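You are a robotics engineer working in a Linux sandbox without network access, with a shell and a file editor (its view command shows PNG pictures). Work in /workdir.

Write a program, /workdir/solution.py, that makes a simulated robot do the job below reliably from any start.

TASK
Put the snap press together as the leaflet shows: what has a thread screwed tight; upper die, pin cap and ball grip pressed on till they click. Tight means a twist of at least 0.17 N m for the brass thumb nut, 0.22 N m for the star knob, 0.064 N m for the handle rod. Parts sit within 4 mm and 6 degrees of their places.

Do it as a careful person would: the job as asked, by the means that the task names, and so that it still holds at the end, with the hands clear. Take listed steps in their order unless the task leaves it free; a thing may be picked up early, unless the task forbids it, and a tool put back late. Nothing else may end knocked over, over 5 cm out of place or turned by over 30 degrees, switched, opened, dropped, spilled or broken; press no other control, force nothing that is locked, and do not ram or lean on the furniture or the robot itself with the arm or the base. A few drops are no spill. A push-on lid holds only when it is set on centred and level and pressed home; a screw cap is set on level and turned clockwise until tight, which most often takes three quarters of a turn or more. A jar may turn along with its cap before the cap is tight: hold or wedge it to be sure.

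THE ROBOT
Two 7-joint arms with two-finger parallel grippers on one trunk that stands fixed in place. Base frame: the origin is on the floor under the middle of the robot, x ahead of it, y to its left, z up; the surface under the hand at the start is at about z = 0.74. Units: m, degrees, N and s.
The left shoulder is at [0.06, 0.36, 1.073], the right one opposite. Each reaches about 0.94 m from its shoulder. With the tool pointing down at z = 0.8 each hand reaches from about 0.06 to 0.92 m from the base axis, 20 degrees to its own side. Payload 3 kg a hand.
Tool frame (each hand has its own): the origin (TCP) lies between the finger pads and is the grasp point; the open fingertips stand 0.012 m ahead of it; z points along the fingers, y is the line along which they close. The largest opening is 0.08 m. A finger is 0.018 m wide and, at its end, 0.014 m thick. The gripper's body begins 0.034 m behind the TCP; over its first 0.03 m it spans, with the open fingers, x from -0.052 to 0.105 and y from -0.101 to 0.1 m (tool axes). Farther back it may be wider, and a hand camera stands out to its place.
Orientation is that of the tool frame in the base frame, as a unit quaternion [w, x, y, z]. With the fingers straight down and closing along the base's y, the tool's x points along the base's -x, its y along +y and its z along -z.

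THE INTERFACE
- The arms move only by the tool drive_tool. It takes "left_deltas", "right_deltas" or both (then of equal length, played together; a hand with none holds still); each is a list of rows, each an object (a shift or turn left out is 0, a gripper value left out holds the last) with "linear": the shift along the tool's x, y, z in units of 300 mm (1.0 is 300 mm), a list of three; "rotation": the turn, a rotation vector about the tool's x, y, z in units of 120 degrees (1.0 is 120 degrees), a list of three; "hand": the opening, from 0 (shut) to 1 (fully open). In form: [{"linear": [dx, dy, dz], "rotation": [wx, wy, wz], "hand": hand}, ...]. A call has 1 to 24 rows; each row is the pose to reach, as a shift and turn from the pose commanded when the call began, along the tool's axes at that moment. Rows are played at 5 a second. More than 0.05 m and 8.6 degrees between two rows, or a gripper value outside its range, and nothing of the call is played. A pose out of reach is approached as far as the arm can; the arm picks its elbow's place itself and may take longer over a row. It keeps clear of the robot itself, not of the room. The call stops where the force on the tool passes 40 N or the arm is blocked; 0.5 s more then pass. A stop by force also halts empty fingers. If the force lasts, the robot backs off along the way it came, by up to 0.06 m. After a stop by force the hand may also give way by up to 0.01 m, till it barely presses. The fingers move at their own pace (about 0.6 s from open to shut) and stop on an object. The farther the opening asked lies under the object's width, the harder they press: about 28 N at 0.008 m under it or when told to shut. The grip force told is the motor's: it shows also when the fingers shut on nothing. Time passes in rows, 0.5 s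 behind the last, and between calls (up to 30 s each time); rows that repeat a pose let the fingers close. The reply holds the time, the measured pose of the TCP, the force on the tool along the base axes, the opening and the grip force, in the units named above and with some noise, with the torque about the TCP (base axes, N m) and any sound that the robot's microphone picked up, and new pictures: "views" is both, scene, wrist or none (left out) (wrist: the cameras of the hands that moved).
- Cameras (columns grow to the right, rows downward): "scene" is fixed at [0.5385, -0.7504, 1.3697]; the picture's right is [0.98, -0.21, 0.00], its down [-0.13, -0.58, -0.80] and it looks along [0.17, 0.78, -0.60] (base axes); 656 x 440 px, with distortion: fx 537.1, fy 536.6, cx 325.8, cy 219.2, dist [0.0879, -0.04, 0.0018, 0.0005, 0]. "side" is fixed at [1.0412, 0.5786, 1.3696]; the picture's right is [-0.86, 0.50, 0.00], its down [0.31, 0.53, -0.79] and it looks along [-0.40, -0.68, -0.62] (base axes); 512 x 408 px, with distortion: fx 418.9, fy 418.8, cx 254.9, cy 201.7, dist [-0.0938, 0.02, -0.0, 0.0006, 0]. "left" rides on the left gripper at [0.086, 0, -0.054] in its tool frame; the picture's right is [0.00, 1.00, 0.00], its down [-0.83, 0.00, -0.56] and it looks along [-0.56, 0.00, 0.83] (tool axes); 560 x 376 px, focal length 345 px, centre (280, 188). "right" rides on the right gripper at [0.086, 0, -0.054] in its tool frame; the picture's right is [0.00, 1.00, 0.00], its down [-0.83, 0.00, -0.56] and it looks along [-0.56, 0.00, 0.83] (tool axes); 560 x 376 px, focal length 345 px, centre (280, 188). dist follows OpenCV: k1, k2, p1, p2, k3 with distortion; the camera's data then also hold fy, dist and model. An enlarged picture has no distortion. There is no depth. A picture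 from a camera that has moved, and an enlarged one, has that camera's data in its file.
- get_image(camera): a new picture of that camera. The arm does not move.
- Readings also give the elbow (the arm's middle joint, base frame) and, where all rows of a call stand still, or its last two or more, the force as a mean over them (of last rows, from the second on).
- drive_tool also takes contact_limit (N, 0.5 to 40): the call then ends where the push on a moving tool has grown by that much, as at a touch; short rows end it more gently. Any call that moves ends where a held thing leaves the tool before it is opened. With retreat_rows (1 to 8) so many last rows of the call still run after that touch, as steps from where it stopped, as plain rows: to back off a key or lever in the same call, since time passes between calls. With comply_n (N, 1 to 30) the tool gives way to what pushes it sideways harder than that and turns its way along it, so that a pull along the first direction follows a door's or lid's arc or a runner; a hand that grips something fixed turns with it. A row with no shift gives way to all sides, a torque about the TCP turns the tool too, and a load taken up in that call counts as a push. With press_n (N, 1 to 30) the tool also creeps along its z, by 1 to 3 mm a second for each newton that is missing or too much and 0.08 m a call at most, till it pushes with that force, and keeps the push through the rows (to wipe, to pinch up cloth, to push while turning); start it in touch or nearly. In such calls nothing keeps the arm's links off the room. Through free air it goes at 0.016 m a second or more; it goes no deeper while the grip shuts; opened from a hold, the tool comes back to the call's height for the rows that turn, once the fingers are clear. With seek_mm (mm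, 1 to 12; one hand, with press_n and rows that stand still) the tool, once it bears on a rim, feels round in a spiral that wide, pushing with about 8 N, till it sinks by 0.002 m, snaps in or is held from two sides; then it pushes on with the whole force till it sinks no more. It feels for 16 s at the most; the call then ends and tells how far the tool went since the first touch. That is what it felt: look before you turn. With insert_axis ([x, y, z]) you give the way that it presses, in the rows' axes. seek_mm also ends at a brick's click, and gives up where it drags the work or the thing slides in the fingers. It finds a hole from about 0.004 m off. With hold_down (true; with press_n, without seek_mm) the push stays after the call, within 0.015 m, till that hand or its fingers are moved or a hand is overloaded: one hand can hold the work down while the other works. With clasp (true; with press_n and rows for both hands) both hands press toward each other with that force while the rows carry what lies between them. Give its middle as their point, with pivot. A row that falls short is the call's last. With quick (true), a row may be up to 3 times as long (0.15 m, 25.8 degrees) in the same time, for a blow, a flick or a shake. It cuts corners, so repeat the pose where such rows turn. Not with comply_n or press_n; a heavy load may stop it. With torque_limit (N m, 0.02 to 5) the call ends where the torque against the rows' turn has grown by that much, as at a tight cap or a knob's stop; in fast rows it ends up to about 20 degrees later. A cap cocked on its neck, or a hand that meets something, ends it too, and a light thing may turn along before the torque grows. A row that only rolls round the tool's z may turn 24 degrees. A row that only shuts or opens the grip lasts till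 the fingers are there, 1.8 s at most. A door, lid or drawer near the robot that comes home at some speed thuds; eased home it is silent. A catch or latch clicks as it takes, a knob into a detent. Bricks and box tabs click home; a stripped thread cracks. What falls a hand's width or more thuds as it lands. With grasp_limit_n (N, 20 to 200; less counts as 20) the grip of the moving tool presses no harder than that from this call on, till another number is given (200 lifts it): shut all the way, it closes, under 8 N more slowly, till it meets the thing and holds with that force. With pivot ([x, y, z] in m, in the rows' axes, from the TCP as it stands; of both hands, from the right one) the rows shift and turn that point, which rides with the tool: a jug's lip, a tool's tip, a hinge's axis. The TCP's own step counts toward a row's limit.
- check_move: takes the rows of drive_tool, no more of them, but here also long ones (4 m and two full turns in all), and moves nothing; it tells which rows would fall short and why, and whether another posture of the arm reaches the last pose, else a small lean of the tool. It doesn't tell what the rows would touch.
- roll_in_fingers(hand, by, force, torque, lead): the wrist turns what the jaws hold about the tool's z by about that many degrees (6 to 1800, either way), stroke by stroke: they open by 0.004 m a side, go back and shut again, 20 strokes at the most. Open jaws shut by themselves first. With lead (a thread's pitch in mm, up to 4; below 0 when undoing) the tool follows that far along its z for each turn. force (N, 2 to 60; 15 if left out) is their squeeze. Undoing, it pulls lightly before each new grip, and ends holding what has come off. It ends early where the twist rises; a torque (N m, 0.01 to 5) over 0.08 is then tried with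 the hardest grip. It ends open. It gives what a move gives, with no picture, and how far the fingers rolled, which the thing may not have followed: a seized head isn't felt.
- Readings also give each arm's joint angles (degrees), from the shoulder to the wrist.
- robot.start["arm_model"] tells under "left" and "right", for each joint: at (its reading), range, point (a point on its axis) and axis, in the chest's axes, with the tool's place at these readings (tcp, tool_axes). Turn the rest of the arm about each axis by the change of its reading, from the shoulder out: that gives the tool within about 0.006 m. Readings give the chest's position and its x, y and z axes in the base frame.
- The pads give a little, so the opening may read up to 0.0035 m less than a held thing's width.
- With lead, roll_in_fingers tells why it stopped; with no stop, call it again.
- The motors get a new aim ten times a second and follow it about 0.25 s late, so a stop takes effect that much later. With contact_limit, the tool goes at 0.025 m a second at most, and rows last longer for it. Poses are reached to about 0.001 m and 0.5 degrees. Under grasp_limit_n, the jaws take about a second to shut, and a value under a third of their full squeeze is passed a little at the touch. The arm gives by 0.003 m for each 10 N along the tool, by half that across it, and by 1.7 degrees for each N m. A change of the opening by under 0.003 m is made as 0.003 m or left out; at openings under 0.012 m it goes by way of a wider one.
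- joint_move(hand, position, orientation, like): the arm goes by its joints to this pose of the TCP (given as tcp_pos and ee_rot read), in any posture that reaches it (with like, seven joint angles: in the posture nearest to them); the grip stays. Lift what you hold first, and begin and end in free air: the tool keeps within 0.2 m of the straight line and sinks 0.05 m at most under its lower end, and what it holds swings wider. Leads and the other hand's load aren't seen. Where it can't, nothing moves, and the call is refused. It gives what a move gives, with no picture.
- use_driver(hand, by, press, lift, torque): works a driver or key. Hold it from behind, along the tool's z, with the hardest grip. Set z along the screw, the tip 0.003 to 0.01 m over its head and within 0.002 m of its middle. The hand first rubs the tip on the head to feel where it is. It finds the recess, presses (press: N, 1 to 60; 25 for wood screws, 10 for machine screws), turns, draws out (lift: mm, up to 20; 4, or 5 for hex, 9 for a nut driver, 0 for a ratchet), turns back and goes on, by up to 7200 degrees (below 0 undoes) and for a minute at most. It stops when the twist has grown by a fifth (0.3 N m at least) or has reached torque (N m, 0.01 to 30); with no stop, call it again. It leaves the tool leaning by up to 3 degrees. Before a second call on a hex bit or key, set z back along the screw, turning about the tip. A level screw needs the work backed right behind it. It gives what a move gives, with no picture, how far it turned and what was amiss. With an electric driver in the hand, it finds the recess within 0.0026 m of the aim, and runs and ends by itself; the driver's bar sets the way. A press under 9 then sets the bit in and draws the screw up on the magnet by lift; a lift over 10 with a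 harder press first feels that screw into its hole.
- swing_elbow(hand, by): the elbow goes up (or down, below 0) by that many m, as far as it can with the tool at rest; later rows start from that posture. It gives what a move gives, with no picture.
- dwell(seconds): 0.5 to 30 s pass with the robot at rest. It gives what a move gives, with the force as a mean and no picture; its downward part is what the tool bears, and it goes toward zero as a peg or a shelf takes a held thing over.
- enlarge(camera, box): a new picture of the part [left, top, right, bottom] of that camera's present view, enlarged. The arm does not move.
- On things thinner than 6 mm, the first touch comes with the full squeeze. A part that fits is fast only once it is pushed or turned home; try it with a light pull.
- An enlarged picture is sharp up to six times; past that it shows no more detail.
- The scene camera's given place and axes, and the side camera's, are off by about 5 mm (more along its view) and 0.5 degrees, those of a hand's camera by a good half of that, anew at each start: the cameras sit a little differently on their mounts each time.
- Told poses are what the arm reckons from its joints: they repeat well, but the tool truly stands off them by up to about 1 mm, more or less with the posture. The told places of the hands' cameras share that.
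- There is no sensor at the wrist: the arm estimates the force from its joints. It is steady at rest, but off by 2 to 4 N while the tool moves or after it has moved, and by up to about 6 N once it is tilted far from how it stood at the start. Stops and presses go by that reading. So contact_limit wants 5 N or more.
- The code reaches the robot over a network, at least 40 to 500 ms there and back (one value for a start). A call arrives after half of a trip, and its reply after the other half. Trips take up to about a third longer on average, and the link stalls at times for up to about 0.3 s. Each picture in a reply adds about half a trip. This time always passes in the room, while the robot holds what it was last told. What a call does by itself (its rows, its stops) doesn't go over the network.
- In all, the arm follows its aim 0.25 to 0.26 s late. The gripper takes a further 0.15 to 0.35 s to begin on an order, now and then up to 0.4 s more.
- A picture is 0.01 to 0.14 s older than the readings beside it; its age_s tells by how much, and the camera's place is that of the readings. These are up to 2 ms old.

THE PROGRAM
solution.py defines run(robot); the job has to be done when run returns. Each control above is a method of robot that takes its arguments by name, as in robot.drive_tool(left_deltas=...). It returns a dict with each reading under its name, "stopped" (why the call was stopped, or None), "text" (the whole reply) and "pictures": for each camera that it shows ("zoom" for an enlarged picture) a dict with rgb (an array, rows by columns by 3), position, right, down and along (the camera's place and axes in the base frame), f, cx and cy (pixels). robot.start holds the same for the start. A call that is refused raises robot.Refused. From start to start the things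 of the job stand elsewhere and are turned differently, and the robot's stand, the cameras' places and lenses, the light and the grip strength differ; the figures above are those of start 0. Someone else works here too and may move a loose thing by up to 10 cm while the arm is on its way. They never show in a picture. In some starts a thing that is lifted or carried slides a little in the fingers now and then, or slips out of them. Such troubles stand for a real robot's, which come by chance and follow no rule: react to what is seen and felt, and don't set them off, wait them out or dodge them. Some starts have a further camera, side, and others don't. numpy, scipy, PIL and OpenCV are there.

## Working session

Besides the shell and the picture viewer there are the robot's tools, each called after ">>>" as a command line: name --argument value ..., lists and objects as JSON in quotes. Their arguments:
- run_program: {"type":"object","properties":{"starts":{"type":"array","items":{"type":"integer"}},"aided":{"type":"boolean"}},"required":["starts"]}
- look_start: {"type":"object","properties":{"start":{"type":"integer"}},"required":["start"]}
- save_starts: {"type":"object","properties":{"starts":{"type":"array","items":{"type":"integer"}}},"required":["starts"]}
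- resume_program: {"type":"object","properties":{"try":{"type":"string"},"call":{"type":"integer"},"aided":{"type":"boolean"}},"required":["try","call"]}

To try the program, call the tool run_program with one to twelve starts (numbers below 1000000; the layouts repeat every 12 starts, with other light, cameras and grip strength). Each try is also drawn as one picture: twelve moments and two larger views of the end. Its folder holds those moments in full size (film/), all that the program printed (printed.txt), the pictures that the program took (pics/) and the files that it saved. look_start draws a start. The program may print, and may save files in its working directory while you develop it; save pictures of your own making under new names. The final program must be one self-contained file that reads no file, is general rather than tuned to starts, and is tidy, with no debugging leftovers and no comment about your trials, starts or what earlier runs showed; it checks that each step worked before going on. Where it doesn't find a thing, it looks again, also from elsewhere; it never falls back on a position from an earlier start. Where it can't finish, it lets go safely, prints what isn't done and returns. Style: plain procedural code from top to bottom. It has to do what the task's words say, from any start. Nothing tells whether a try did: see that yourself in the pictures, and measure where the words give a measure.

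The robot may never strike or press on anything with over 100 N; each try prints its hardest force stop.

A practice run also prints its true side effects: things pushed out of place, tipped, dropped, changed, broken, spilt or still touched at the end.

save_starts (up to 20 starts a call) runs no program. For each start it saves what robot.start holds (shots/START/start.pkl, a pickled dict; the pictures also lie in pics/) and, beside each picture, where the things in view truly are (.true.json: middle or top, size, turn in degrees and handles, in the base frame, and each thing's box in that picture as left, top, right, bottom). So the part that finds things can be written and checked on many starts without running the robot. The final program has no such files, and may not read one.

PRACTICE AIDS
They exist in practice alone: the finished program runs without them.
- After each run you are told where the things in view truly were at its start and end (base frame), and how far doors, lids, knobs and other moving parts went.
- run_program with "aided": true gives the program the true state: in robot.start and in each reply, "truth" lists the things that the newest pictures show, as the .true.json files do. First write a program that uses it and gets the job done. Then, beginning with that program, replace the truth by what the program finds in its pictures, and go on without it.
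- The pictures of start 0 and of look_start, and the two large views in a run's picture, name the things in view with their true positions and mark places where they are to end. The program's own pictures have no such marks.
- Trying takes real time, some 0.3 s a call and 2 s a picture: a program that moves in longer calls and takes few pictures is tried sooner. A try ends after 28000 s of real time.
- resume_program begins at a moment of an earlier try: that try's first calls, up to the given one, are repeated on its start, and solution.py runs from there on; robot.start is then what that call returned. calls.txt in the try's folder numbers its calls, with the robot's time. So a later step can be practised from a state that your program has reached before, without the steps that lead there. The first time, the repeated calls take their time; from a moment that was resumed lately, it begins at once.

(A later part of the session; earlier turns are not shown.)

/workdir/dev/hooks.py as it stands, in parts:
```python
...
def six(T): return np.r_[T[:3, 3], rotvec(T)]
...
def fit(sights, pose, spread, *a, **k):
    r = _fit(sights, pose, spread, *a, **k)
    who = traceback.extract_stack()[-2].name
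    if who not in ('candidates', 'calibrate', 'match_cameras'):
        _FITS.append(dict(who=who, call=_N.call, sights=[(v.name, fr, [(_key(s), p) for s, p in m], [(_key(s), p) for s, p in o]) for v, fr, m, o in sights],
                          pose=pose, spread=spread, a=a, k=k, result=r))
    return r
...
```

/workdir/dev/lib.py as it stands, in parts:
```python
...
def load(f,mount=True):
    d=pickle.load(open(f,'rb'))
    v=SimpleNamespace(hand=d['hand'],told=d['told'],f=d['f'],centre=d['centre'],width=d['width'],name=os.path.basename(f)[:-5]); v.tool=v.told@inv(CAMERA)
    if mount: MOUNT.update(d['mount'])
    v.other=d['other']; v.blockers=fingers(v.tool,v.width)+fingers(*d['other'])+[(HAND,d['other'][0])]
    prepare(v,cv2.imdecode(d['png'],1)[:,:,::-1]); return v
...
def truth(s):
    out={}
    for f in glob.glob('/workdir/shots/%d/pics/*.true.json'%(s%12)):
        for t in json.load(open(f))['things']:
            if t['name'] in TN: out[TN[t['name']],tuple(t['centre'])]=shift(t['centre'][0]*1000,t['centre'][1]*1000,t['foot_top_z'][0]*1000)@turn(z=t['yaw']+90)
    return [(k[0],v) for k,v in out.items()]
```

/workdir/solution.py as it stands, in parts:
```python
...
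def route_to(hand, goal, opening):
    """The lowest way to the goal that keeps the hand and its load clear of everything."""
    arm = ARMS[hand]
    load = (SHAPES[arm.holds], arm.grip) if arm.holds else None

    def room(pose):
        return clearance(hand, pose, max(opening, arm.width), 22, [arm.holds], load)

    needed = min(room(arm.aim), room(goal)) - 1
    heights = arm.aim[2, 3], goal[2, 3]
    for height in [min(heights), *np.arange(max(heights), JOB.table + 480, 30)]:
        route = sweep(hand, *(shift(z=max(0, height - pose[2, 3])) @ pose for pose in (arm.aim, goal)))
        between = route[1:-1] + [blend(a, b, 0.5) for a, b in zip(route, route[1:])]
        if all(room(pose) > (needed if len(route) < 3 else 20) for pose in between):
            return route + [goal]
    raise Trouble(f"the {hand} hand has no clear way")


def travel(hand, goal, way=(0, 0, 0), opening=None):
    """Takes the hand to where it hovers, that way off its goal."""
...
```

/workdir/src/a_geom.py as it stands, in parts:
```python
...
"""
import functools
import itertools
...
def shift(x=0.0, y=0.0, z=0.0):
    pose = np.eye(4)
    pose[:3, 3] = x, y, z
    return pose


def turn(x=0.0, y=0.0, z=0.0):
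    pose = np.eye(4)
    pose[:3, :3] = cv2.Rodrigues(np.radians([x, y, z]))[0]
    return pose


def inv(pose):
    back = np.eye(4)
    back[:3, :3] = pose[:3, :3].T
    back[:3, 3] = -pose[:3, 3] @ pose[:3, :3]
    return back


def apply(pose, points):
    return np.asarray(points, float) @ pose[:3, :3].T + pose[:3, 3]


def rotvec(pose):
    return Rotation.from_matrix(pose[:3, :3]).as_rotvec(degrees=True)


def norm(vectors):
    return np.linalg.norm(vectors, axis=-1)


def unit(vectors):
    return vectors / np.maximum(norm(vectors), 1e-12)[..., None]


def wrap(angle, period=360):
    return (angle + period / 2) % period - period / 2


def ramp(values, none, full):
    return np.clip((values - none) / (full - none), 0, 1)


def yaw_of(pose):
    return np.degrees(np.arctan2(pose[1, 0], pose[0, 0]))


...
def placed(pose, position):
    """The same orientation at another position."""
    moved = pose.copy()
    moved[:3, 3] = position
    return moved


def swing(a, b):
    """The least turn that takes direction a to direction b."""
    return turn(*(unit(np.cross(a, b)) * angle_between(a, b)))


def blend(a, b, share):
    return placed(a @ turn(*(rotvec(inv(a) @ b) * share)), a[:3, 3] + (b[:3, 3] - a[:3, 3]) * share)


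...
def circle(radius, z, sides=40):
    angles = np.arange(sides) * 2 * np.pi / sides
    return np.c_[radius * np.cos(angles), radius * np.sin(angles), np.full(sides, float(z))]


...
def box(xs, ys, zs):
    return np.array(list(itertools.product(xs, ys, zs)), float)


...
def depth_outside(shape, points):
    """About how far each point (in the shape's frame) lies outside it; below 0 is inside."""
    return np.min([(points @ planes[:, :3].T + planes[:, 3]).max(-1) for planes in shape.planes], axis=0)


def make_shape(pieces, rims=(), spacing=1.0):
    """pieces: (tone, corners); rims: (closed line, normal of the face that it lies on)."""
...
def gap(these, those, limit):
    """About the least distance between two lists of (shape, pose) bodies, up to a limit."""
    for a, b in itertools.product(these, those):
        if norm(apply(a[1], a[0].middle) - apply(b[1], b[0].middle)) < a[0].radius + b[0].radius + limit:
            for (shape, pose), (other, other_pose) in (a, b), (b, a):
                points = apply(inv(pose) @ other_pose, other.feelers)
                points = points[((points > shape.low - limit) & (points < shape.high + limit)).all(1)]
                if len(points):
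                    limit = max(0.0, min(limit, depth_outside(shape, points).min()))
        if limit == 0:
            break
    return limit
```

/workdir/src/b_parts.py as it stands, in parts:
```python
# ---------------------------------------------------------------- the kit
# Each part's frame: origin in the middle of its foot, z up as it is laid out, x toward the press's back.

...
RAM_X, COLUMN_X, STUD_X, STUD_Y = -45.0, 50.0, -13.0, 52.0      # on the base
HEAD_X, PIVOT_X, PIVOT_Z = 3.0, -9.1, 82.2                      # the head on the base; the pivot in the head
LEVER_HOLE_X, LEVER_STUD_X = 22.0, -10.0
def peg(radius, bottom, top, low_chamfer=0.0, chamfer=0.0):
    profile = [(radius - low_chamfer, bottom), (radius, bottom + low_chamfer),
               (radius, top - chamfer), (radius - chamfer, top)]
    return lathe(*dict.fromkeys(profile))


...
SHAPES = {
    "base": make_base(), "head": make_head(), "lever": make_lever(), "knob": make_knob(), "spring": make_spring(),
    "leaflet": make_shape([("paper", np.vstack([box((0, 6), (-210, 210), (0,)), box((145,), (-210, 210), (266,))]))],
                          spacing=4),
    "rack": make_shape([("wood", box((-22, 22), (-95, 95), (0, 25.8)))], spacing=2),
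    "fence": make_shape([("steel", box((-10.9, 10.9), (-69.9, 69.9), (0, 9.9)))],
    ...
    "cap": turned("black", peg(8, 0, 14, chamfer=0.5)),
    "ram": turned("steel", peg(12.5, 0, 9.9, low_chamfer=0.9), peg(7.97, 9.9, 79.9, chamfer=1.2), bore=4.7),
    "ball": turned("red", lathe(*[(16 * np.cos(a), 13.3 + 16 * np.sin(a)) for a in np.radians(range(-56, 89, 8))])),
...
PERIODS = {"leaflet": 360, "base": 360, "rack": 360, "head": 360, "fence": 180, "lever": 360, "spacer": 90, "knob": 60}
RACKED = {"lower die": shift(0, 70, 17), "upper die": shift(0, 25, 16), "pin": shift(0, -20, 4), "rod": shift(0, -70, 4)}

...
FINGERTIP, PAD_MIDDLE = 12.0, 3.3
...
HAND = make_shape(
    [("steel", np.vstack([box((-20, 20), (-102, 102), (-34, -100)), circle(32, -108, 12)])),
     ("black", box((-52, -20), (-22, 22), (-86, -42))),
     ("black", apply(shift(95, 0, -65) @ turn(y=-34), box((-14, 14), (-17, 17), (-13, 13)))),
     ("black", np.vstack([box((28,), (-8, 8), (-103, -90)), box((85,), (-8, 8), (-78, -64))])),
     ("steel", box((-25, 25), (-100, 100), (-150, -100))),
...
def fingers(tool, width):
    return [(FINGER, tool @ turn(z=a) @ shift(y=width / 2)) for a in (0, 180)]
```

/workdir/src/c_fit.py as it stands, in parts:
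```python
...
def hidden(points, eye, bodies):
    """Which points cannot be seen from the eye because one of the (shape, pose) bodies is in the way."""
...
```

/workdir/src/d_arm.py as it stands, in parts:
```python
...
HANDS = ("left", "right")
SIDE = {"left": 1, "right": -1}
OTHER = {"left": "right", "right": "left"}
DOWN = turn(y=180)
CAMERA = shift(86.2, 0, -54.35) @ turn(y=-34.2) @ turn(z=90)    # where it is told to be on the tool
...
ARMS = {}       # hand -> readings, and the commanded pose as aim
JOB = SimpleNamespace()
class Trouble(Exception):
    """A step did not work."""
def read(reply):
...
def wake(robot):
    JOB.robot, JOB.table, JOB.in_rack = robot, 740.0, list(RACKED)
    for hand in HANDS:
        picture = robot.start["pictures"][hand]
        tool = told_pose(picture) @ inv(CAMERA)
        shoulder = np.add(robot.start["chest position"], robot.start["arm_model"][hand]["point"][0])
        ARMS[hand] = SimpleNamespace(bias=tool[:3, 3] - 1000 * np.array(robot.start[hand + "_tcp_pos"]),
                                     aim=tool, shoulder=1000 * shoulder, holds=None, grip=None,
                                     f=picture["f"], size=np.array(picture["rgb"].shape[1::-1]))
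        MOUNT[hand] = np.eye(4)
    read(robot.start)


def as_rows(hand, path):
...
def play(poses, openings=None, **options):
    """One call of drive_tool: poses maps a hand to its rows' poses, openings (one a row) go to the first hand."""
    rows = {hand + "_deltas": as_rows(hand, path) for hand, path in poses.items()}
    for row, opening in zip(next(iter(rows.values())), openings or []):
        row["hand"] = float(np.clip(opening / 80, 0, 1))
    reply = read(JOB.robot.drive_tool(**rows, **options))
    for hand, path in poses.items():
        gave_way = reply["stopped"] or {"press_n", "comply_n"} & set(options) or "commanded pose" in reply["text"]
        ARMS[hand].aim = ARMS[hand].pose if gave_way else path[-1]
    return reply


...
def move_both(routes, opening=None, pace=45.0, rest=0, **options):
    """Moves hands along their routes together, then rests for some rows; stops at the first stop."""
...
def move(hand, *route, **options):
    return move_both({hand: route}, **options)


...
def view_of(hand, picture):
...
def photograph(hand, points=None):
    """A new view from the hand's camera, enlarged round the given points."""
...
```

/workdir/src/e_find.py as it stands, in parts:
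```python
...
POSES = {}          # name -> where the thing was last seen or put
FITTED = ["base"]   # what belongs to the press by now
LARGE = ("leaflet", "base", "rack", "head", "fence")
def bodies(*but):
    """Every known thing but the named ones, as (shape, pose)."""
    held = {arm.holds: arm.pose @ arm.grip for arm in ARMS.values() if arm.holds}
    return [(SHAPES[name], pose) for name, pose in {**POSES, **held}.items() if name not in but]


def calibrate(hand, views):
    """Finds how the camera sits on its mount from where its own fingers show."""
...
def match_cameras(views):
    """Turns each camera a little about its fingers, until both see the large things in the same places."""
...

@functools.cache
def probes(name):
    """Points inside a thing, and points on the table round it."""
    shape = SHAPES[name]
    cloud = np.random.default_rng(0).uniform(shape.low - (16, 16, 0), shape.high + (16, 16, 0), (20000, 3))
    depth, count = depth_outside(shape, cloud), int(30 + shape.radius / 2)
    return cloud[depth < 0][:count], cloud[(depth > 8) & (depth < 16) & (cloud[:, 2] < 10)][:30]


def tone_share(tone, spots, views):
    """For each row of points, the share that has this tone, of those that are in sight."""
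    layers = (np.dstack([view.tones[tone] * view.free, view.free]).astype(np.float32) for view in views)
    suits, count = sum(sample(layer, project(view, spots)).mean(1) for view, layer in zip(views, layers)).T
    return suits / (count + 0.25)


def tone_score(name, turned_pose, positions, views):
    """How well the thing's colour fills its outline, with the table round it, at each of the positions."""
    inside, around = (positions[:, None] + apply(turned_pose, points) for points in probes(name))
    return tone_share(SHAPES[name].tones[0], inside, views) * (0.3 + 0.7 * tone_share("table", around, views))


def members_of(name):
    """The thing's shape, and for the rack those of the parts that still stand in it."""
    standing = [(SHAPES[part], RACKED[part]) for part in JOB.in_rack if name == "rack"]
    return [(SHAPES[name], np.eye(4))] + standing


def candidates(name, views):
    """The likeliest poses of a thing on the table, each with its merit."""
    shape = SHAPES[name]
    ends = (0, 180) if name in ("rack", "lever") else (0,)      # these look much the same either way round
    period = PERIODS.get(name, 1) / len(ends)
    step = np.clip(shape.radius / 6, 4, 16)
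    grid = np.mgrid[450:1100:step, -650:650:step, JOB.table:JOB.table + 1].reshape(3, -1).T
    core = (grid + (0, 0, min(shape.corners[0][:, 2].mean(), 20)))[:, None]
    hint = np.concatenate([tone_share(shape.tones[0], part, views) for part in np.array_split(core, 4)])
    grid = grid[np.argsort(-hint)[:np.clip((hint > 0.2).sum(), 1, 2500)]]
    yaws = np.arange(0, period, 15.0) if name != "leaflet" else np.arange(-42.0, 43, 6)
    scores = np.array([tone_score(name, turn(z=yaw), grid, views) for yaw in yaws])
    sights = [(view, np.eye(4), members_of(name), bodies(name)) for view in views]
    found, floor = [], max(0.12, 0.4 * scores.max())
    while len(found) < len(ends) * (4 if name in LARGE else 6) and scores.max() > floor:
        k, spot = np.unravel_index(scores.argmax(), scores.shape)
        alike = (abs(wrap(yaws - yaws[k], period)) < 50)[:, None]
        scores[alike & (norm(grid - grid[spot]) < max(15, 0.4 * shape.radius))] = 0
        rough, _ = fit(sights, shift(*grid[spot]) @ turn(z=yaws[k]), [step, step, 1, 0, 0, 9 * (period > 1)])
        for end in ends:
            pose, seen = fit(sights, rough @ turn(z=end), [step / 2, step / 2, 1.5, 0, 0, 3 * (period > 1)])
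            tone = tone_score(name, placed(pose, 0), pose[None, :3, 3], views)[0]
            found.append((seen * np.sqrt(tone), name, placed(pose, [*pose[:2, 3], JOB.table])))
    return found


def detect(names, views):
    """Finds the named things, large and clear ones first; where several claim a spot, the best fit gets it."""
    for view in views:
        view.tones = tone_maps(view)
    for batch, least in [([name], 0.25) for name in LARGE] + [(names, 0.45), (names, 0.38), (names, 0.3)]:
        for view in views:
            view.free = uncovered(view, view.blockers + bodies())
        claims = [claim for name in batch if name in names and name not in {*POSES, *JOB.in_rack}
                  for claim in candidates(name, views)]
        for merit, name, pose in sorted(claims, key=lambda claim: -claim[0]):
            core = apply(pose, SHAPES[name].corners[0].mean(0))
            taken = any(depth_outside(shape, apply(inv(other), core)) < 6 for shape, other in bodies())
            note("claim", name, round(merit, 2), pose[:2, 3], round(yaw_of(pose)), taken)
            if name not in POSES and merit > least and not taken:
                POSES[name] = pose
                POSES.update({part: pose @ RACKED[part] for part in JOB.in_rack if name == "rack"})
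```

```bash
cd /workdir
python3 - <<'E'
import re
p='/workdir/src/b_parts.py'; s=open(p).read()
s=s.replace('''# Each part's frame: origin in the middle of its foot, z up as it is laid out, x toward the press's back.''','''# Each part's frame: origin in the end that goes in first, z pointing out of its seat, x toward the press's back.''')
s=s.replace('''    "ram": turned("steel", peg(12.5, 0, 9.9, low_chamfer=0.9), peg(7.97, 9.9, 79.9, chamfer=1.2), bore=4.7),''',
'''    "ram": make_shape([("steel", peg(12.5, 70, 79.9, chamfer=0.9)), ("steel", peg(7.97, 0, 70, low_chamfer=1.2))],
                      [(circle(4.7, 0), -Z)]),''')
s=s.replace('''RACKED = {''','''LAID_OUT = {name: np.eye(4) for name in SHAPES} | {"ram": shift(z=79.9) @ turn(y=180)}
RACKED = {''')
open(p,'w').write(s)

p='/workdir/src/e_find.py'; s=open(p).read()
a=s.index('@functools.cache\ndef probes'); b=s.index('def tone_share')
s=s[:a]+'''def probes(name, rest):
    """Points inside a thing that rests in this pose, and points on the table round it."""
    shape = SHAPES[name]
    corners = apply(rest, np.vstack(shape.corners))
    cloud = np.random.default_rng(0).uniform(corners.min(0) - (16, 16, 0), corners.max(0) + (16, 16, 0), (20000, 3))
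    depth, count = depth_outside(shape, apply(inv(rest), cloud)), int(30 + shape.radius / 2)
    return cloud[depth < 0][:count], cloud[(depth > 8) & (depth < 16) & (cloud[:, 2] < 10)][:30]


'''+s[b:]
a=s.index('def tone_score'); b=s.index('def members_of')
s=s[:a]+s[b:]
a=s.index('def candidates'); b=s.index('def detect')
s=s[:a]+'''def candidates(name, rest, views):
    """The likeliest poses of a thing that rests that way up on the table, each with its merit."""
    shape, clouds = SHAPES[name], probes(name, rest)

    def tone_score(yaw, positions):
        inside, around = (positions[:, None] + apply(turn(z=yaw), cloud) for cloud in clouds)
        return tone_share(shape.tones[0], inside, views) * (0.3 + 0.7 * tone_share("table", around, views))

    ends = (0, 180) if name in ("rack", "lever") else (0,)      # these look much the same either way round
    period = PERIODS.get(name, 1) / len(ends)
    step = np.clip(shape.radius / 6, 4, 16)
    grid = np.mgrid[450:1100:step, -650:650:step, JOB.table:JOB.table + 1].reshape(3, -1).T
    core = (grid + (0, 0, min(apply(rest, shape.corners[0])[:, 2].mean(), 20)))[:, None]
    hint = np.concatenate([tone_share(shape.tones[0], part, views) for part in np.array_split(core, 4)])
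    grid = grid[np.argsort(-hint)[:np.clip((hint > 0.2).sum(), 1, 2500)]]
    yaws = np.arange(0, period, 15.0) if name != "leaflet" else np.arange(-42.0, 43, 6)
    scores = np.array([tone_score(yaw, grid) for yaw in yaws])
    members = [(member, rest @ local) for member, local in members_of(name)]
    sights = [(view, np.eye(4), members, bodies(name)) for view in views]
    found, floor = [], max(0.12, 0.4 * scores.max())
    while len(found) < len(ends) * (4 if name in LARGE else 6) and scores.max() > floor:
        k, spot = np.unravel_index(scores.argmax(), scores.shape)
        alike = (abs(wrap(yaws - yaws[k], period)) < 50)[:, None]
        scores[alike & (norm(grid - grid[spot]) < max(15, 0.4 * shape.radius))] = 0
        rough, _ = fit(sights, shift(*grid[spot]) @ turn(z=yaws[k]), [step, step, 1, 0, 0, 9 * (period > 1)])
        for end in ends:
            pose, seen = fit(sights, rough @ turn(z=end), [step / 2, step / 2, 1.5, 0, 0, 3 * (period > 1)])
            tone = tone_score(yaw_of(pose), pose[None, :3, 3])[0]
            found.append((seen * np.sqrt(tone), name, placed(pose, [*pose[:2, 3], JOB.table]) @ rest))
    return found


'''+s[b:]
s=s.replace('for claim in candidates(name, views)]','for claim in candidates(name, LAID_OUT[name], views)]')
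open(p,'w').write(s)

p='/workdir/src/d_arm.py'; s=open(p).read()
s=s.replace('aim=tool, shoulder','aim=tool, doubt=0.0, shoulder')
s=s.replace('''        gave_way = reply["stopped"] or {"press_n", "comply_n"} & set(options) or "commanded pose" in reply["text"]
        ARMS[hand].aim = ARMS[hand].pose if gave_way else path[-1]
    return reply
''','''        arm = ARMS[hand]
        if "on the row's line" in reply["text"]:
            line = unit(path[-1][:3, 3] - arm.aim[:3, 3])
            arm.aim, arm.doubt = shift(*(line * (line @ (arm.pose - arm.aim)[:3, 3]))) @ arm.aim, arm.doubt + 0.5
        elif reply["stopped"] or "press_n" in options:
            arm.aim, arm.doubt = arm.pose, 5.0
        else:
            arm.aim = path[-1]
    return reply


def settle(hand):
    """In free air the tool is at its aim but for friction, so its reading mends an aim that a stop left in doubt."""
    arm = ARMS[hand]
    arm.doubt = (arm.doubt + 0.03) / (arm.doubt + 1.03)
    arm.aim = blend(arm.aim, arm.pose, arm.doubt)
''')
open(p,'w').write(s)
E
cat > src/f_plan.py <<'E'


# ---------------------------------------------------------------- planning moves

def posture(hand, tool):
    """The mm of reach to spare, the tool's angle to the arm, and the wrist's roll from the middle of its range."""
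    x, y, z = -apply(inv(tool), ARMS[hand].shoulder) - 207 * Z
    across = np.hypot(x, y) - 88
    roll = np.degrees(np.arctan2(-SIDE[hand] * y, -x))
    return 718 - np.hypot(across, z), np.degrees(np.arctan2(across, z)), wrap(roll + 45)


def strain(hand, *tools):
    """How awkward the worst of these poses is for the arm; infinite where one is out of reach."""
    spare, bend, roll = np.array([posture(hand, tool) for tool in tools]).T
    spare, bend, roll = spare.min(), bend.min(), abs(roll).max()
    if spare < 0 or bend < 10 or roll > 152:
        return np.inf
    return 40 * ramp(spare, 22, 0) + 30 * ramp(bend, 45, 10) + 15 * ramp(roll, 115, 152) + roll / 40


def hand_at(tool, opening):
    return [(HAND, tool), *fingers(tool, opening)]


def height_of(things):
    return min(apply(pose, shape.feelers)[:, 2].min() for shape, pose in things) - JOB.table


def crowding(tool, way, opening, things):
    """The cost of what is near the hand at that pose and on its straight way out; infinite if they touch."""
    least = 9.0
    for distance in dict.fromkeys([0, *np.linspace(min(8, norm(way)), norm(way), 2 + int(norm(way) / 15))]):
        mine = hand_at(shift(*(unit(way) * distance)) @ tool, opening)
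        room = min(gap(mine[:1], things, min(least + 2, height_of(mine[:1]) - 2)) - 2,
                   gap(mine[1:], things, min(least, height_of(mine[1:]))))
        if room < (1.5 if distance else 0.6):
            return np.inf
        least = min(least, room if distance else least)
    return 25 * ramp(least, 6, 1.5) + 5 * ramp(least, 9, 6)


def sweep(hand, start, goal):
    """Poses from start to goal, with the wrist on a straight line and rolling the way that its joint allows."""
    tip = rotvec(swing(start[:3, 2], goal[:3, 2]))
    twist = rotvec(inv(turn(*tip) @ start) @ goal)[2]
    ends = [apply(pose, -207 * Z) for pose in (start, goal)]
    routes = []
    for roll in twist, twist - np.copysign(360, twist):
        count = int(max(abs(roll) / 16, norm(tip) / 8, norm(ends[1] - ends[0]) / 40)) + 1
        routes.append([placed(turn(*(tip * s)) @ start @ turn(z=roll * s), ends[0] + (ends[1] - ends[0]) * s)
                       @ shift(z=207) for s in np.linspace(0, 1, count + 1)])
    return min(routes, key=lambda route: max(155, *(abs(posture(hand, pose)[2]) for pose in route)))


def reachable(hand, route):
    picks = np.unique(np.linspace(0, len(route) - 1, 24).round().astype(int))
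    reply = JOB.robot.check_move(**{hand + "_deltas": as_rows(hand, [route[k] for k in picks])})
    note("check", reply["text"][:400])
    return "fall short" not in reply["text"]


def route_to(hand, goal, opening):
    """The lowest way that keeps the hand and its load clear of everything; it ends before any overhang."""
    arm, other = ARMS[hand], ARMS[OTHER[hand]]
    things = bodies(arm.holds) + hand_at(other.pose, other.width)

    def room(tool, limit=22):
        mine = hand_at(tool, max(opening, arm.width)) + ([(SHAPES[arm.holds], tool @ arm.grip)] if arm.holds else [])
        return gap(mine, things, min(height_of(mine), limit))

    def in_the_open(tool):
        back = -unit(tool[:3, 2] * (1, 1, 0))
        for distance, least in (0, 1), (35, 9), (50, 9), (70, 9), (100, 5):
            out = shift(*(back * distance)) @ tool
            if all(room(shift(z=rise) @ out, least) >= least for rise in range(6, 100, 6)):
                return out
        return tool

    ends = in_the_open(arm.aim), in_the_open(goal)
    needed, heights = min(map(room, ends)) - 1, [end[2, 3] for end in ends]
    for height in [min(heights), *np.arange(max(heights), JOB.table + 520, 30)]:
        route = sweep(hand, *(shift(z=max(0, height - end[2, 3])) @ end for end in ends))
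        between = route[1:-1] + [blend(a, b, 0.5) for a, b in zip(route, route[1:])]
        if all(room(pose) > (needed if len(route) < 3 else 20) for pose in between):
            return [ends[0], *route, ends[1]]
    raise Trouble(f"the {hand} hand has no clear way")


def travel(hand, goal, way=(0, 0, 0), opening=None):
    """Takes the hand to where it hovers, that way off its goal."""
    arm, route = ARMS[hand], route_to(hand, shift(*way) @ goal, opening or 0)
    if not reachable(hand, route + [goal]):
        raise Trouble(f"the {hand} arm cannot follow its way")
    reply = move(hand, *route, opening=opening, rest=1)
    note("travel", arm.pose[:3, 3] - route[-1][:3, 3], reply[hand + "_joint angles"])
    if not reply["stopped"] and norm(arm.pose[:3, 3] - route[-1][:3, 3]) > 1.5:
        reply = move(hand, route[-1], rest=2)
        note("travel again", arm.pose[:3, 3] - route[-1][:3, 3])
    if reply["stopped"] or norm(arm.pose[:3, 3] - route[-1][:3, 3]) > 4 + arm.doubt:
        raise Trouble(f"the {hand} arm did not get where it was sent")
    settle(hand)


def park(hand):
    spot = shift(480, 450 * SIDE[hand], JOB.table + 310) @ DOWN
    if norm(ARMS[hand].aim[:3, 3] - spot[:3, 3]) > 20:
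        travel(hand, spot)


def cheapest(options, extra_cost):
    """Of (cost, option) pairs, the one that is cheapest with its extra cost, which takes long to work out."""
    best = np.inf, None
    for cost, option in sorted(options, key=lambda pair: pair[0]):
        if cost >= best[0]:
            break
        best = min(best, (cost + extra_cost(option), option), key=lambda pair: pair[0])
    return best


# ---------------------------------------------------------------- planning grips

# Where each part goes: what carries it, its pose on that, and how far it goes in.
SEATS = {
    "holder": ("base", shift(RAM_X, 0, 20.5), 10.3),
    "lower die": ("holder", shift(z=12.6), 9),
    "fence": ("base", shift(STUD_X, 0, 19.8), 21.8),
    "first nut": ("base", shift(STUD_X, STUD_Y, 29.7), 11.9),
    "second nut": ("base", shift(STUD_X, -STUD_Y, 29.7), 11.9),
    "spacer": ("base", shift(COLUMN_X, 0, 62.6), 93.1),
    "head": ("base", shift(HEAD_X, 0, 97.6), 58.1),
    "collar": ("base", shift(COLUMN_X, 0, 133.5), 22.2),
    "knob": ("base", shift(COLUMN_X, 0, 141.3), 14.4),
    "spring": ("head", shift(RAM_X - HEAD_X, 0, 34.8), 4),
    "ram": ("head", shift(RAM_X - HEAD_X, 0, -10.2), 70),
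    "upper die": ("ram", shift(z=10) @ turn(y=180), 10),
    "lever": ("head", shift(PIVOT_X - LEVER_HOLE_X, 0, PIVOT_Z - 12), 24.5),
    "pin": ("head", shift(PIVOT_X, -28, PIVOT_Z) @ turn(x=-90), 46),
    "cap": ("pin", shift(z=9) @ turn(y=180), 9),
    "rod": ("lever", shift(LEVER_STUD_X, 0, 24), 12),
    "ball": ("rod", shift(z=64.8), 12),
}
THREADS = {"first nut": (6.0, 0.17), "second nut": (6.0, 0.17), "knob": (5.0, 0.22), "rod": (5.0, 0.064)}  # turns, N m
PROUD = {"first nut": 6, "second nut": 6, "knob": 6, "rod": 6, "pin": 24}     # short of the seat when first let go

# Where each part may be gripped: the middle of the pads in the part's frame, the width there, the part's turn
# under a hand that closes along its y, and where the hand comes from (0 is the part's top, 180 its foot).
HOLDS = {
    "holder": [((0, 0, 22.7), 30, 0, 0)],
    "lower die": [((0, 0, 20.2), 17, 0, 0)],
    "fence": [((0, y, 10.7), 21.8, 90, 0) for y in (-34, 34)],
    "first nut": [((0, 0, 12.7), 24.7, 0, 0)],
    "second nut": [((0, 0, 12.7), 24.7, 0, 0)],
    "spacer": [((0, 0, 29), 28, 0, 0)],
    "head": [((-6, 0, 80), 35.9, yaw, 0) for yaw in (0, 180)],
    "collar": [((0, 0, 10.5), 33, 0, 0)],
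    "knob": [((0, 0, 19.5), 31.5, 0, 0)],
    "spring": [((0, 0, 22), 22.8, 0, 0)],
    "ram": [((0, 0, 79.5), 25, 0, 0), ((0, 0, 24), 16, 0, 180)],
    "upper die": [((0, 0, 21.5), 13, 0, 0), ((0, 0, -0.7), 7, 0, 180), ((3, 0, 20), 13, 0, 90)],
    "lever": [((-8, 0, 15), 16, yaw, 0) for yaw in (0, 180)],
    "pin": [((0, 0, 56.5), 16, 0, 0), ((0, 0, 35), 8, 0, 90), ((0, 0, 35), 8, 0, -90)],
    "cap": [((0, 0, 13.5), 16, 0, 0)],
    "rod": [((0, 0, 55), 14, 0, 0)],
    "ball": [((0, 0, 13.3), 32, 0, 0)],
}
LOOSE_HOLDS = {"spacer": [((0, 0, 29), 39, yaw, 0) for yaw in (30, 45, 60)]}    # only to bring a part nearer
LEANS = (0, 7, -7, 14, -14, 21, -21, 30, -30, 40, 50, 58)
UP = 48.0 * Z


def spins(name, pose, step=15):
    """The poses that the part's symmetry makes the same as this one."""
    return [pose @ turn(z=spin) for spin in range(0, 360, PERIODS.get(name, step))]


@functools.cache
def grips_on(name):
    """Every grip on a part: its cost, the part's pose in the tool, the spot and width held, and if it is firm."""
    grips = []
    for hold, lean, short in itertools.product(HOLDS[name] + LOOSE_HOLDS.get(name, []), LEANS, (0, 5)):
        spot, width, yaw, side = hold
        corner = 4.7 * (np.cos(np.radians(lean)) + abs(np.sin(np.radians(lean))) - 1) * (name != "ball")
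        pads = shift(short * np.sign(lean), 0, corner) @ turn(y=lean) @ DOWN
        pose = shift(z=PAD_MIDDLE) @ inv(shift(*spot) @ turn(z=yaw) @ turn(y=side) @ pads)
        firm = hold in HOLDS[name] and not short
        if (lean >= 30 or not short) and gap(hand_at(np.eye(4), width + 8), [(SHAPES[name], pose)], 1) >= 1:
            grips.append(SimpleNamespace(cost=0.8 * abs(lean) + 15 * (not firm), pose=pose, spot=spot, width=width,
                                         firm=firm, lean=lean))
    return grips


def seat_of(name, proud=True):
    """Where the part is first let go, or else where it ends, and the way from there out to where it hovers."""
    carrier, local, depth = SEATS[name]
    short = PROUD.get(name, 0) * proud
    seat = POSES[carrier] @ local @ shift(z=short)
    return seat, seat[:3, 2] * (depth - short + (2.5 if name == "upper die" else 7))


def best_pose(hand, name, grip, pose, way, step=15):
    """The cost and the best pose of a tool that has this grip on the part at that pose."""
    others, shape = bodies(name), SHAPES[name]
    marks = apply(pose, shape.middle + np.outer((-0.3, 0, 0.45), (0, 0, shape.high[2] - shape.low[2])))

    def extra_cost(tool):
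        cost = crowding(tool, way, grip.width + (9 if way is UP else 5), others)
        return cost if cost == np.inf else cost + 8 * hidden(marks, apply(tool, CAMERA[:3, 3]) + way, others).sum()

    tools = [spun @ inv(grip.pose) for spun in spins(name, pose, step)]
    return cheapest([(strain(hand, tool, shift(*way) @ tool), tool) for tool in tools], extra_cost)


def best_stroke(hand, name, grip):
    """The cost, the tool's first pose and the length of the best clockwise stroke that screws the part on."""
    seat, way = seat_of(name, proud=False)
    others = bodies(name)
    tools = [seat @ turn(z=-spin) @ inv(grip.pose) for spin in range(0, 360, 10)]
    costs = np.array([strain(hand, tool, shift(*way) @ tool) for tool in tools])
    costs += [cost < np.inf and crowding(tool, way / 3, grip.width + 8, others) for cost, tool in zip(costs, tools)]
    cost, first, stroke = min((np.roll(costs, -first)[:stroke // 10 + 1].max() + 3000 / stroke, first, stroke)
                              for first in range(36) for stroke in range(60, 241, PERIODS.get(name, 20)))
    return cost, shift(*(unit(way) * PROUD[name])) @ tools[first], stroke


def best_seating(hand, name, grip, step=15):
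    return best_stroke(hand, name, grip)[:2] if name in THREADS else best_pose(hand, name, grip, *seat_of(name), step)


def best_meeting(giver, held, grip):
    """The cost and both tools' poses for passing a part in the air, from the grip it is held in to a new one."""
    taker, options = OTHER[giver], []
    for spin in range(0, 360, 90):
        relative = held.pose @ turn(z=spin + wrap(yaw_of(inv(held.pose) @ turn(z=90)), 90)) @ inv(grip.pose)
        if relative[2, 2] < 0.3:
            across = swing(unit(relative[:3, 2] - Z), SIDE[giver] * Y)
            for pitch in range(0, 360, 15):
                tool = shift(560, 0, JOB.table + 240) @ turn(y=pitch) @ across
                cost = strain(giver, tool) + strain(taker, tool @ relative) + 10 * tool[2, 2] + 10
                options.append((cost if tool[2, 2] < 0.2 else np.inf, (tool, tool @ relative)))

    def extra_cost(tools):
        return sum(crowding(mine, -20 * mine[:3, 2], opening + 8, hand_at(other, width))
                   for mine, other, opening, width in ((*tools, held.width, grip.width), (*tools[::-1], grip.width, held.width)))

    return cheapest(options, extra_cost)


def free_spots(name):
    """Poses on bare table, near the part, that an arm reaches with ease."""
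    grid = np.mgrid[580:860:20, -440:441:20, JOB.table:JOB.table + 1].reshape(3, -1).T
    room = np.min([depth_outside(shape, apply(inv(pose), grid + 6 * Z)) for shape, pose in bodies(name)], axis=0)
    span = np.min([norm(grid[:, :2] - arm.shoulder[:2]) for arm in ARMS.values()], axis=0)
    room -= norm(SHAPES[name].high[:2])
    cost = norm(grid - POSES[name][:3, 3]) + 5 * np.maximum(0, 80 - room) + 3 * np.maximum(0, span - 740)
    cost[room < 25] = np.inf
    spots = []
    while len(spots) < 4 and cost.min() < np.inf:
        spots.append(shift(*grid[cost.argmin()]))
        cost[norm(grid - spots[-1][:3, 3]) < 110] = np.inf
    return spots


def present_grip(hand):
    arm = ARMS[hand]
    return SimpleNamespace(pose=arm.grip, width=arm.width + 1, firm=True, cost=0, lean=None)


def plan_fetch(name):
    """The cheapest chain of stages, (hand, grip) or (None, pose on the table), that takes a part to its seat."""
    holding = [(hand, present_grip(hand)) for hand in HANDS if ARMS[hand].holds == name]
    held = list(itertools.product(HANDS, grips_on(name)))
    stands = [] if name in RACKED else [LAID_OUT[name]]
    rests = [(None, spot @ turn(z=yaw) @ stand) for spot in free_spots(name) for stand in stands
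             for yaw in range(0, PERIODS.get(name, 1), 15)]

    def link_cost(stage, following):
        if following is None:
            return best_seating(stage[0], name, stage[1])[0]
        if stage[0] and following[0]:
            return best_meeting(*stage, following[1])[0]
        (hand, grip), (_, pose) = (stage, following) if stage[0] else (following, stage)
        return best_pose(hand, name, grip, pose, UP)[0]

    order, done = itertools.count(), set()
    queue = [(0.0, next(order), holding or [(None, POSES[name])], True)]
    while queue:
        cost, _, chain, priced = heapq.heappop(queue)
        if id(chain[-1]) in done or cost == np.inf:
            continue
        if not priced:      # links take long to price, so that waits until they come up
            heapq.heappush(queue, (cost + link_cost(*chain[-2:]), next(order), chain, True))
        elif chain[-1] is None:
            note("PLAN", name, cost, [(s[0], s[1].lean, s[1].width, s[1].firm) if s[0] else s[1][:2, 3] for s in chain[:-1]])
            return chain[1:-1]
        else:
            done.add(id(chain[-1]))
            hand, grip = chain[-1]
            links = [(stage[1].cost + 70 * bool(hand), stage) for stage in held if stage[0] != hand]
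            if hand:
                links += [(40 + k / len(rests), rest) for k, rest in enumerate(rests)] + [(0, None)] * grip.firm
            for extra, stage in links:
                heapq.heappush(queue, (cost + extra, next(order), chain + [stage], False))
    raise Trouble(f"there is no way to carry the {name}")
E
sed -i 's/^import functools/import functools\nimport heapq/' src/a_geom.py
python3 - <<'E'
p='/workdir/src/a_geom.py'; s=open(p).read()
s=s.replace('''        if limit == 0:
            break''','''        if limit <= 0:
            break''')
open(p,'w').write(s)
E
cat > src/g_work.py <<'E'


# ---------------------------------------------------------------- handling parts

def bounds(name, pose, margin):
    shape = SHAPES[name]
    return apply(pose, box(*np.c_[shape.low - margin, shape.high + margin]))


def close_in(hand, goal, way, distances):
    """Nears a pose against the way in steps."""
    for distance in distances:
        reply = move(hand, shift(*(unit(way) * distance)) @ goal, pace=12)
        note("close_in", distance, ARMS[hand].pose[:3, 3] - ARMS[hand].aim[:3, 3], rotvec(ARMS[hand].pose @ inv(goal)), ARMS[hand].force)
        if reply["stopped"]:
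            raise Trouble(f"the {hand} hand was stopped on its way in")
        settle(hand)


def set_opening(hand, opening, **options):
    return move(hand, ARMS[hand].aim, opening=opening, **options)


def grasp(hand, name, grip, tool, pose, way):
    """Goes in to the tool's pose and shuts the hand on the part, which is at that pose."""
    arm = ARMS[hand]
    close_in(hand, tool, way, (30, 0))
    set_opening(hand, 0)
    note("gripped", arm.width, grip.width, arm.force)
    if not -4 < arm.width - grip.width < 2:
        raise Trouble(f"the grip on the {name} failed")
    arm.holds, arm.grip = name, inv(arm.pose) @ pose
    arm.grip = shift(y=-apply(arm.grip, grip.spot)[1]) @ arm.grip


def take(hand, name, grip):
    """Looks closely at a loose part, grips it and lifts it."""
    tool = best_pose(hand, name, grip, POSES[name], UP)[1]
    if tool is None:
        raise Trouble(f"the {name} cannot be gripped as planned")
    park(OTHER[hand])
    travel(hand, tool, UP, opening=grip.width + 9)
    view = photograph(hand, bounds(name, POSES[name], 7))
    sights = [(view, np.eye(4), members_of(name), bodies(name))]
    pose, seen = fit(sights, POSES[name], [3, 3, 0.3, 0, 0, 4 * (name in PERIODS)])
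    note("take", name, seen, six(pose), six(pose) - six(POSES[name]))
    if seen < 0.35:
        raise Trouble(f"the {name} is not where it was")
    tool, POSES[name] = pose @ inv(POSES[name]) @ tool, pose
    grasp(hand, name, grip, tool, pose, UP)
    if name in JOB.in_rack:
        JOB.in_rack.remove(name)
    move(hand, shift(*UP) @ ARMS[hand].aim, pace=15)
    note("lifted", ARMS[hand].width, ARMS[hand].force)


def look_at_grip(hand, views=None):
    arm = ARMS[hand]
    views = views or [photograph(hand, bounds(arm.holds, arm.pose @ arm.grip, 4))]
    sights = [(view, arm.pose, members_of(arm.holds), bodies(arm.holds)) for view in views]
    grip, seen = fit(sights, arm.grip, [1, 0.2, 1, 0.2, 2, 0.2], pivot=PAD_MIDDLE * Z)
    note("grip", seen, six(grip @ inv(arm.grip)))
    if seen < 0.3:
        raise Trouble(f"the {arm.holds} does not show in the hand")
    arm.grip = grip
    return views


def let_go(hand, way):
    arm = ARMS[hand]
    POSES[arm.holds] = arm.pose @ arm.grip
    arm.holds = None
    set_opening(hand, arm.width + 6.4)
    move(hand, shift(*way) @ arm.aim, pace=15, rest=1)
    note("let go", arm.pose[:3, 3] - arm.aim[:3, 3])
    settle(hand)


def hand_over(giver, grip):
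    """Passes the held part to the other hand, which takes it in that grip."""
    arm, taker = ARMS[giver], OTHER[giver]
    name = arm.holds
    tools = best_meeting(giver, present_grip(giver), grip)[1]
    if tools is None:
        raise Trouble(f"the {name} cannot be passed on as it is held")
    on_part = inv(tools[0] @ arm.grip) @ tools[1]
    way = -45 * tools[1][:3, 2]
    travel(giver, tools[0])
    travel(taker, tools[1], way, opening=grip.width + 9)
    own = look_at_grip(giver)[0]
    part = bounds(name, arm.pose @ arm.grip, 4)
    view = photograph(taker, np.vstack([part, apply(arm.pose, box((-12, 12), (-32, 32), (-20, 14)))]))
    view.blockers = view.blockers[:2]
    members = [(SHAPES[name], arm.grip), *fingers(np.eye(4), arm.width)]
    there, seen = fit([(view, np.eye(4), members, [])], arm.pose, [1.5, 1.5, 1.5, 0.3, 0.3, 0.3])
    note("meeting", seen, six(inv(arm.pose) @ there))
    view.blockers += fingers(there, arm.width)
    sights = [(own, arm.pose, members_of(name), []), (view, there, members_of(name), [])]
    held, seen = fit(sights, arm.grip, [1, 0.2, 1, 0.2, 1, 0.2], pivot=PAD_MIDDLE * Z)
    note("both", seen, six(held @ inv(arm.grip)))
    grasp(taker, name, grip, there @ held @ on_part, there @ held, way)
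    let_go(giver, -60 * arm.aim[:3, 2])
    move(giver, shift(y=130 * SIDE[giver]) @ arm.aim)


def carried_by(name):
    """The fitted part and all that it carries."""
    return [name] + [part for child in FITTED[1:] if SEATS[child][0] == name for part in carried_by(child)]


def look_at_press(hand, spot, name):
    """Updates the press's pose from pictures that show the spot and the part; gives the pictures."""
    arm = ARMS[hand]
    near = np.vstack([spot + box((-16, 16), (-16, 16), (-12, 5)),
                      bounds(name, arm.pose @ arm.grip if arm.holds else POSES[name], 3)])
    views = [photograph(hand), photograph(hand, near)]
    loose = SEATS[name][0]
    for carrier, spread in {loose: [0.7, 0.7, 0.3, 0, 0, 0.5], "base": [2, 2, 1, 0.1, 0.1, 0.6]}.items().__reversed__():
        parts = carried_by(carrier)
        members = [(SHAPES[part], POSES[part]) for part in parts]
        change, seen = fit([(view, np.eye(4), members, bodies(*parts)) for view in views], np.eye(4), spread, pivot=spot)
        note("press", carrier, seen, apply(change, spot) - spot, rotvec(change))
        if seen > 0.3:
            level = shift(*apply(change, spot)) @ turn(z=yaw_of(change)) @ shift(*-spot)
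            POSES.update({part: level @ POSES[part] for part in parts})
        elif carrier == "base":
            raise Trouble("the press is not where it was")
    return views


def aligned(name, seat, pose):
    """Of the seat's turns that suit the part, the one nearest to the pose."""
    spin = yaw_of(inv(seat) @ pose)
    return seat @ turn(z=spin - (wrap(spin, PERIODS[name]) if name in PERIODS.keys() - THREADS else 0))


def line_up(hand):
    """Brings the held part before its seat; gives the tool's pose for when it is home, and the way out."""
    arm = ARMS[hand]
    name = arm.holds
    seat, way = seat_of(name)
    cost, tool = best_seating(hand, name, present_grip(hand), 5)
    if cost == np.inf:
        raise Trouble(f"the {name} cannot be put in place as it is held")
    travel(hand, tool, way)
    depth = SEATS[name][2] - PROUD.get(name, 0)
    mouth = apply(seat, (COLUMN_X - HEAD_X) * X * (name == "head") + depth * Z)
    look_at_grip(hand, look_at_press(hand, mouth, name))
    seat, way = seat_of(name)
    home = aligned(name, seat, arm.pose @ arm.grip) @ inv(arm.grip)
    close_in(hand, home, way, (norm(way), depth + 2))
    return home, way


def short_of(hand, home, way):
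    return (ARMS[hand].pose[:3, 3] - home[:3, 3]) @ unit(way)


def advance(hand, way, distance, pace, limit):
    return move(hand, shift(*(-unit(way) * distance)) @ ARMS[hand].aim, pace=pace, contact_limit=limit)


def seek(hand, way, force):
    arm = ARMS[hand]
    return move(hand, arm.aim, rest=2, press_n=force, seek_mm=3, insert_axis=(-unit(way) @ arm.aim[:3, :3]).tolist())


def slide_home(hand, home, way):
    arm = ARMS[hand]
    for _ in range(3):
        for stop_at, pace in (short_of(hand, home, way) - 5, 1.2), (3, 3.5), (-3, 1.0):
            if short_of(hand, home, way) > stop_at + 0.5:
                reply = advance(hand, way, short_of(hand, home, way) - stop_at, pace, 7)
                note("slide", arm.pose[:3, 3] - home[:3, 3], arm.force)
                if reply["stopped"]:
                    break
        if short_of(hand, home, way) < 2.5:
            return
        seek(hand, way, 10)
        note("SEEK", arm.pose[:3, 3] - home[:3, 3], arm.force)
    if short_of(hand, home, way) > 2.5:
        note(f"THE {arm.holds} does not go home")


def check_seated(hand, name):
    views = look_at_press(hand, apply(POSES[name], SHAPES[name].middle), name)
    seat = aligned(name, seat_of(name, proud=False)[0], POSES[name])
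    sights = [(view, np.eye(4), members_of(name), bodies(name)) for view in views]
    pose, seen = fit(sights, seat, [1, 1, 1, 0.5, 0.5, 2 * (name in PERIODS)])
    note("SEATED", name, seen, six(inv(seat) @ pose))
    POSES[name] = seat
    FITTED.append(name)


def set_down(hand, pose):
    tool = best_pose(hand, ARMS[hand].holds, present_grip(hand), pose, UP, 5)[1]
    if tool is None:
        raise Trouble(f"the {ARMS[hand].holds} cannot be set down as it is held")
    travel(hand, tool, UP)
    close_in(hand, tool, UP, [4])
    advance(hand, UP, 6, 1.0, 6)
    let_go(hand, UP)


def fetch(name):
    """Gets the part into a hand in a grip that suits its seat; gives that hand."""
    holder = next((hand for hand in HANDS if ARMS[hand].holds == name), None)
    for hand, target in plan_fetch(name):
        if not hand:
            set_down(holder, target)
        elif holder:
            hand_over(holder, target)
        else:
            take(hand, name, target)
        holder = hand
    return holder


def screw_tight(hand):
    """Screws on the held part stroke by stroke, until the fingers slip on it and its twist is felt."""
    arm = ARMS[hand]
    name, opening = arm.holds, arm.width + 8
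    turns, twist = THREADS[name]
    stroke = best_stroke(hand, name, present_grip(hand))[2]
    seat = aligned(name, seat_of(name)[0], arm.pose @ arm.grip)
    arm.holds = None

    def tool(spin, turned):
        return seat @ shift(z=-PROUD[name] * min(1, turned / 360 / turns)) @ turn(z=-spin) @ inv(arm.grip)

    def twist_felt():
        play({hand: [tool(0, turned)] * 2}, [opening] * 2)
        reply = play({hand: [tool(spin, turned) for spin in (0, 4, 8, 12)]}, [0] * 4, torque_limit=1.1 * twist)
        set_opening(hand, opening)
        return bool(reply["stopped"])

    arc = np.arange(20, stroke + 1, 20)
    for turned in range(0, int(360 * (turns + 4)), stroke):
        rows = [tool(spin, turned + spin) for spin in (0, *arc)] + [tool(stroke - spin, turned + stroke) for spin in (0, *arc)]
        reply = play({hand: rows[:24]}, [0] * (len(arc) + 1) + [opening] * (len(arc) + 1), quick=True)
        note("~~stroke", turned, arm.pose[:3, 3] - arm.aim[:3, 3], TRUTH(reply, name))
        if reply["stopped"]:
            raise Trouble(f"the hand was stopped while it turned the {name}")
        if turned > 360 * turns and all(twist_felt() for _ in range(3)):
            note("tight", name, stroke, turned)
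            POSES[name] = seat @ shift(z=-PROUD[name])
            move(hand, shift(*UP) @ arm.aim, pace=15, rest=1)
            settle(hand)
            return
    raise Trouble(f"the {name} does not get tight")


def put_on(name):
    hand = fetch(name)
    home, way = line_up(hand)
    slide_home(hand, home, way)
    if name in THREADS:
        screw_tight(hand)
    else:
        let_go(hand, unit(way) * max(35, norm(way)))
    check_seated(hand, name)


def first_look():
    views = [view_of(hand, JOB.robot.start["pictures"][hand]) for hand in HANDS]
    for left, right in ((690, 320, 18), (640, -20, 10)), ((640, 110, 10), (680, -230, 18)):
        move_both({hand: [shift(x, y, JOB.table + 330) @ turn(y=lean) @ DOWN]
                   for hand, (x, y, lean) in zip(HANDS, (left, right))}, rest=1)
        views += [photograph(hand) for hand in HANDS]
    for hand in HANDS:
        calibrate(hand, views)
    detect(["base"], views)
    match_cameras(views)
    POSES.clear()
    detect(list(SHAPES), views)
E
cat >> dev/hooks.py <<'E'
_TN={'press base':'base','die holder':'holder','cupped lower die':'lower die','cloth fence':'fence','square spacer':'spacer','press head':'head','clamp collar':'collar','return spring':'spring','press ram':'ram','lever block':'lever','pivot pin':'pin','brass thumb nut':'nut','star knob':'knob','brass upper die':'upper die','pin cap':'cap'}
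def TRUTH(r,name):
    return [(np.array(t['centre'])*1000,t['yaw'],t['tilt']) for t in r.get('truth',[]) if name.endswith(_TN.get(t['name'],'?'))]
E
cat > dev/plan.py <<'E'
exec(open('/workdir/dev/lib.py').read())
LAST=[0]
def note(*a): LAST[0]=a
def world(s):
    st=pickle.load(open('/workdir/shots/%d/start.pkl'%s,'rb')); wake(SimpleNamespace(start=st)); POSES.clear(); FITTED[:]=['base']
    for n,T in truth(s): n=n if n!='nut' else 'second nut' if 'first nut' in POSES else 'first nut'; POSES[n]=T@LAID_OUT[n]
    POSES['rack']=POSES['upper die']@inv(RACKED['upper die']); POSES['rod']=POSES['rack']@RACKED['rod']
    for h in HANDS: ARMS[h].pose=ARMS[h].aim=shift(480,450*SIDE[h],1050)@DOWN
if __name__=='__main__':
  only=os.environ.get('ONLY')
  for s in map(int,sys.argv[1:]):
    world(s); out=''
    for n in SEATS:
        if n in POSES and (not only or n in only.split(',')):
            t=time.time()
            try: ch=plan_fetch(n); d='c%.0f '%LAST[0][2]+'>'.join('%s%d%s'%(h[0],g.lean,'' if g.firm else '*') if h else 'T' for h,g in ch)
            except Trouble: d='NONE'
            out+='%s %s%s; '%(n[:6],d,' t%.0f'%(time.time()-t) if time.time()-t>4 else '')
        POSES[n]=seat_of(n,False)[0]
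    print(s,out,flush=True)
E
export OMP_NUM_THREADS=1; (timeout 550 python3 dev/plan.py 0 9 & timeout 550 python3 dev/plan.py 7 1; wait)
```

```text
0 holder c9 r0; lower  c22 r-7; fence c15 l-14; first  c35 l-7; second c34 r-7; spacer c100 l50; head c3 r0; collar c106 l30>T>r-7; knob c116 l0>T>r-7; spring c9 l-7; ram c98 l0>r0; upper  NONE t49; lever c6 l0; pin c56 r40; cap c20 r0; rod c25 r0; 
7 holder c10 r0; lower  c17 r0; fence c15 r-14; first  NONE; second c34 r-7; spacer c161 l-30>T>l50 t4; head c9 l-7; collar c40 l-14; knob NONE; spring c9 l-7; ram c98 l0>r0; upper  NONE t50; lever c5 l0; pin c73 r58; cap c20 r0; rod c25 r0; 
1 holder c8 r0; lower  c22 r-7; fence c15 r14; first  c92 r30; second c34 r-7; spacer c154 l-21>T>l50 t5; head c4 r0; collar c86 l-30; knob c67 l-7; spring c10 l-7; ram c98 l0>r0; upper  NONE t52; lever c7 l0; pin c41 r-30; cap c20 r0; rod c27 r0; 
9 holder c34 r-30; lower  c40 r-30; fence c16 l-14; first  c34 l-7; second c71 l-30; spacer c151 l-14*>T>l50 t8; head c9 l-7; collar NONE; knob NONE; spring c8 l-7; ram c121 l0>r30; upper  NONE t51; lever c6 l0; pin c120 r-14>l7 t7; cap c27 r-7; rod c89 r-30; 
```

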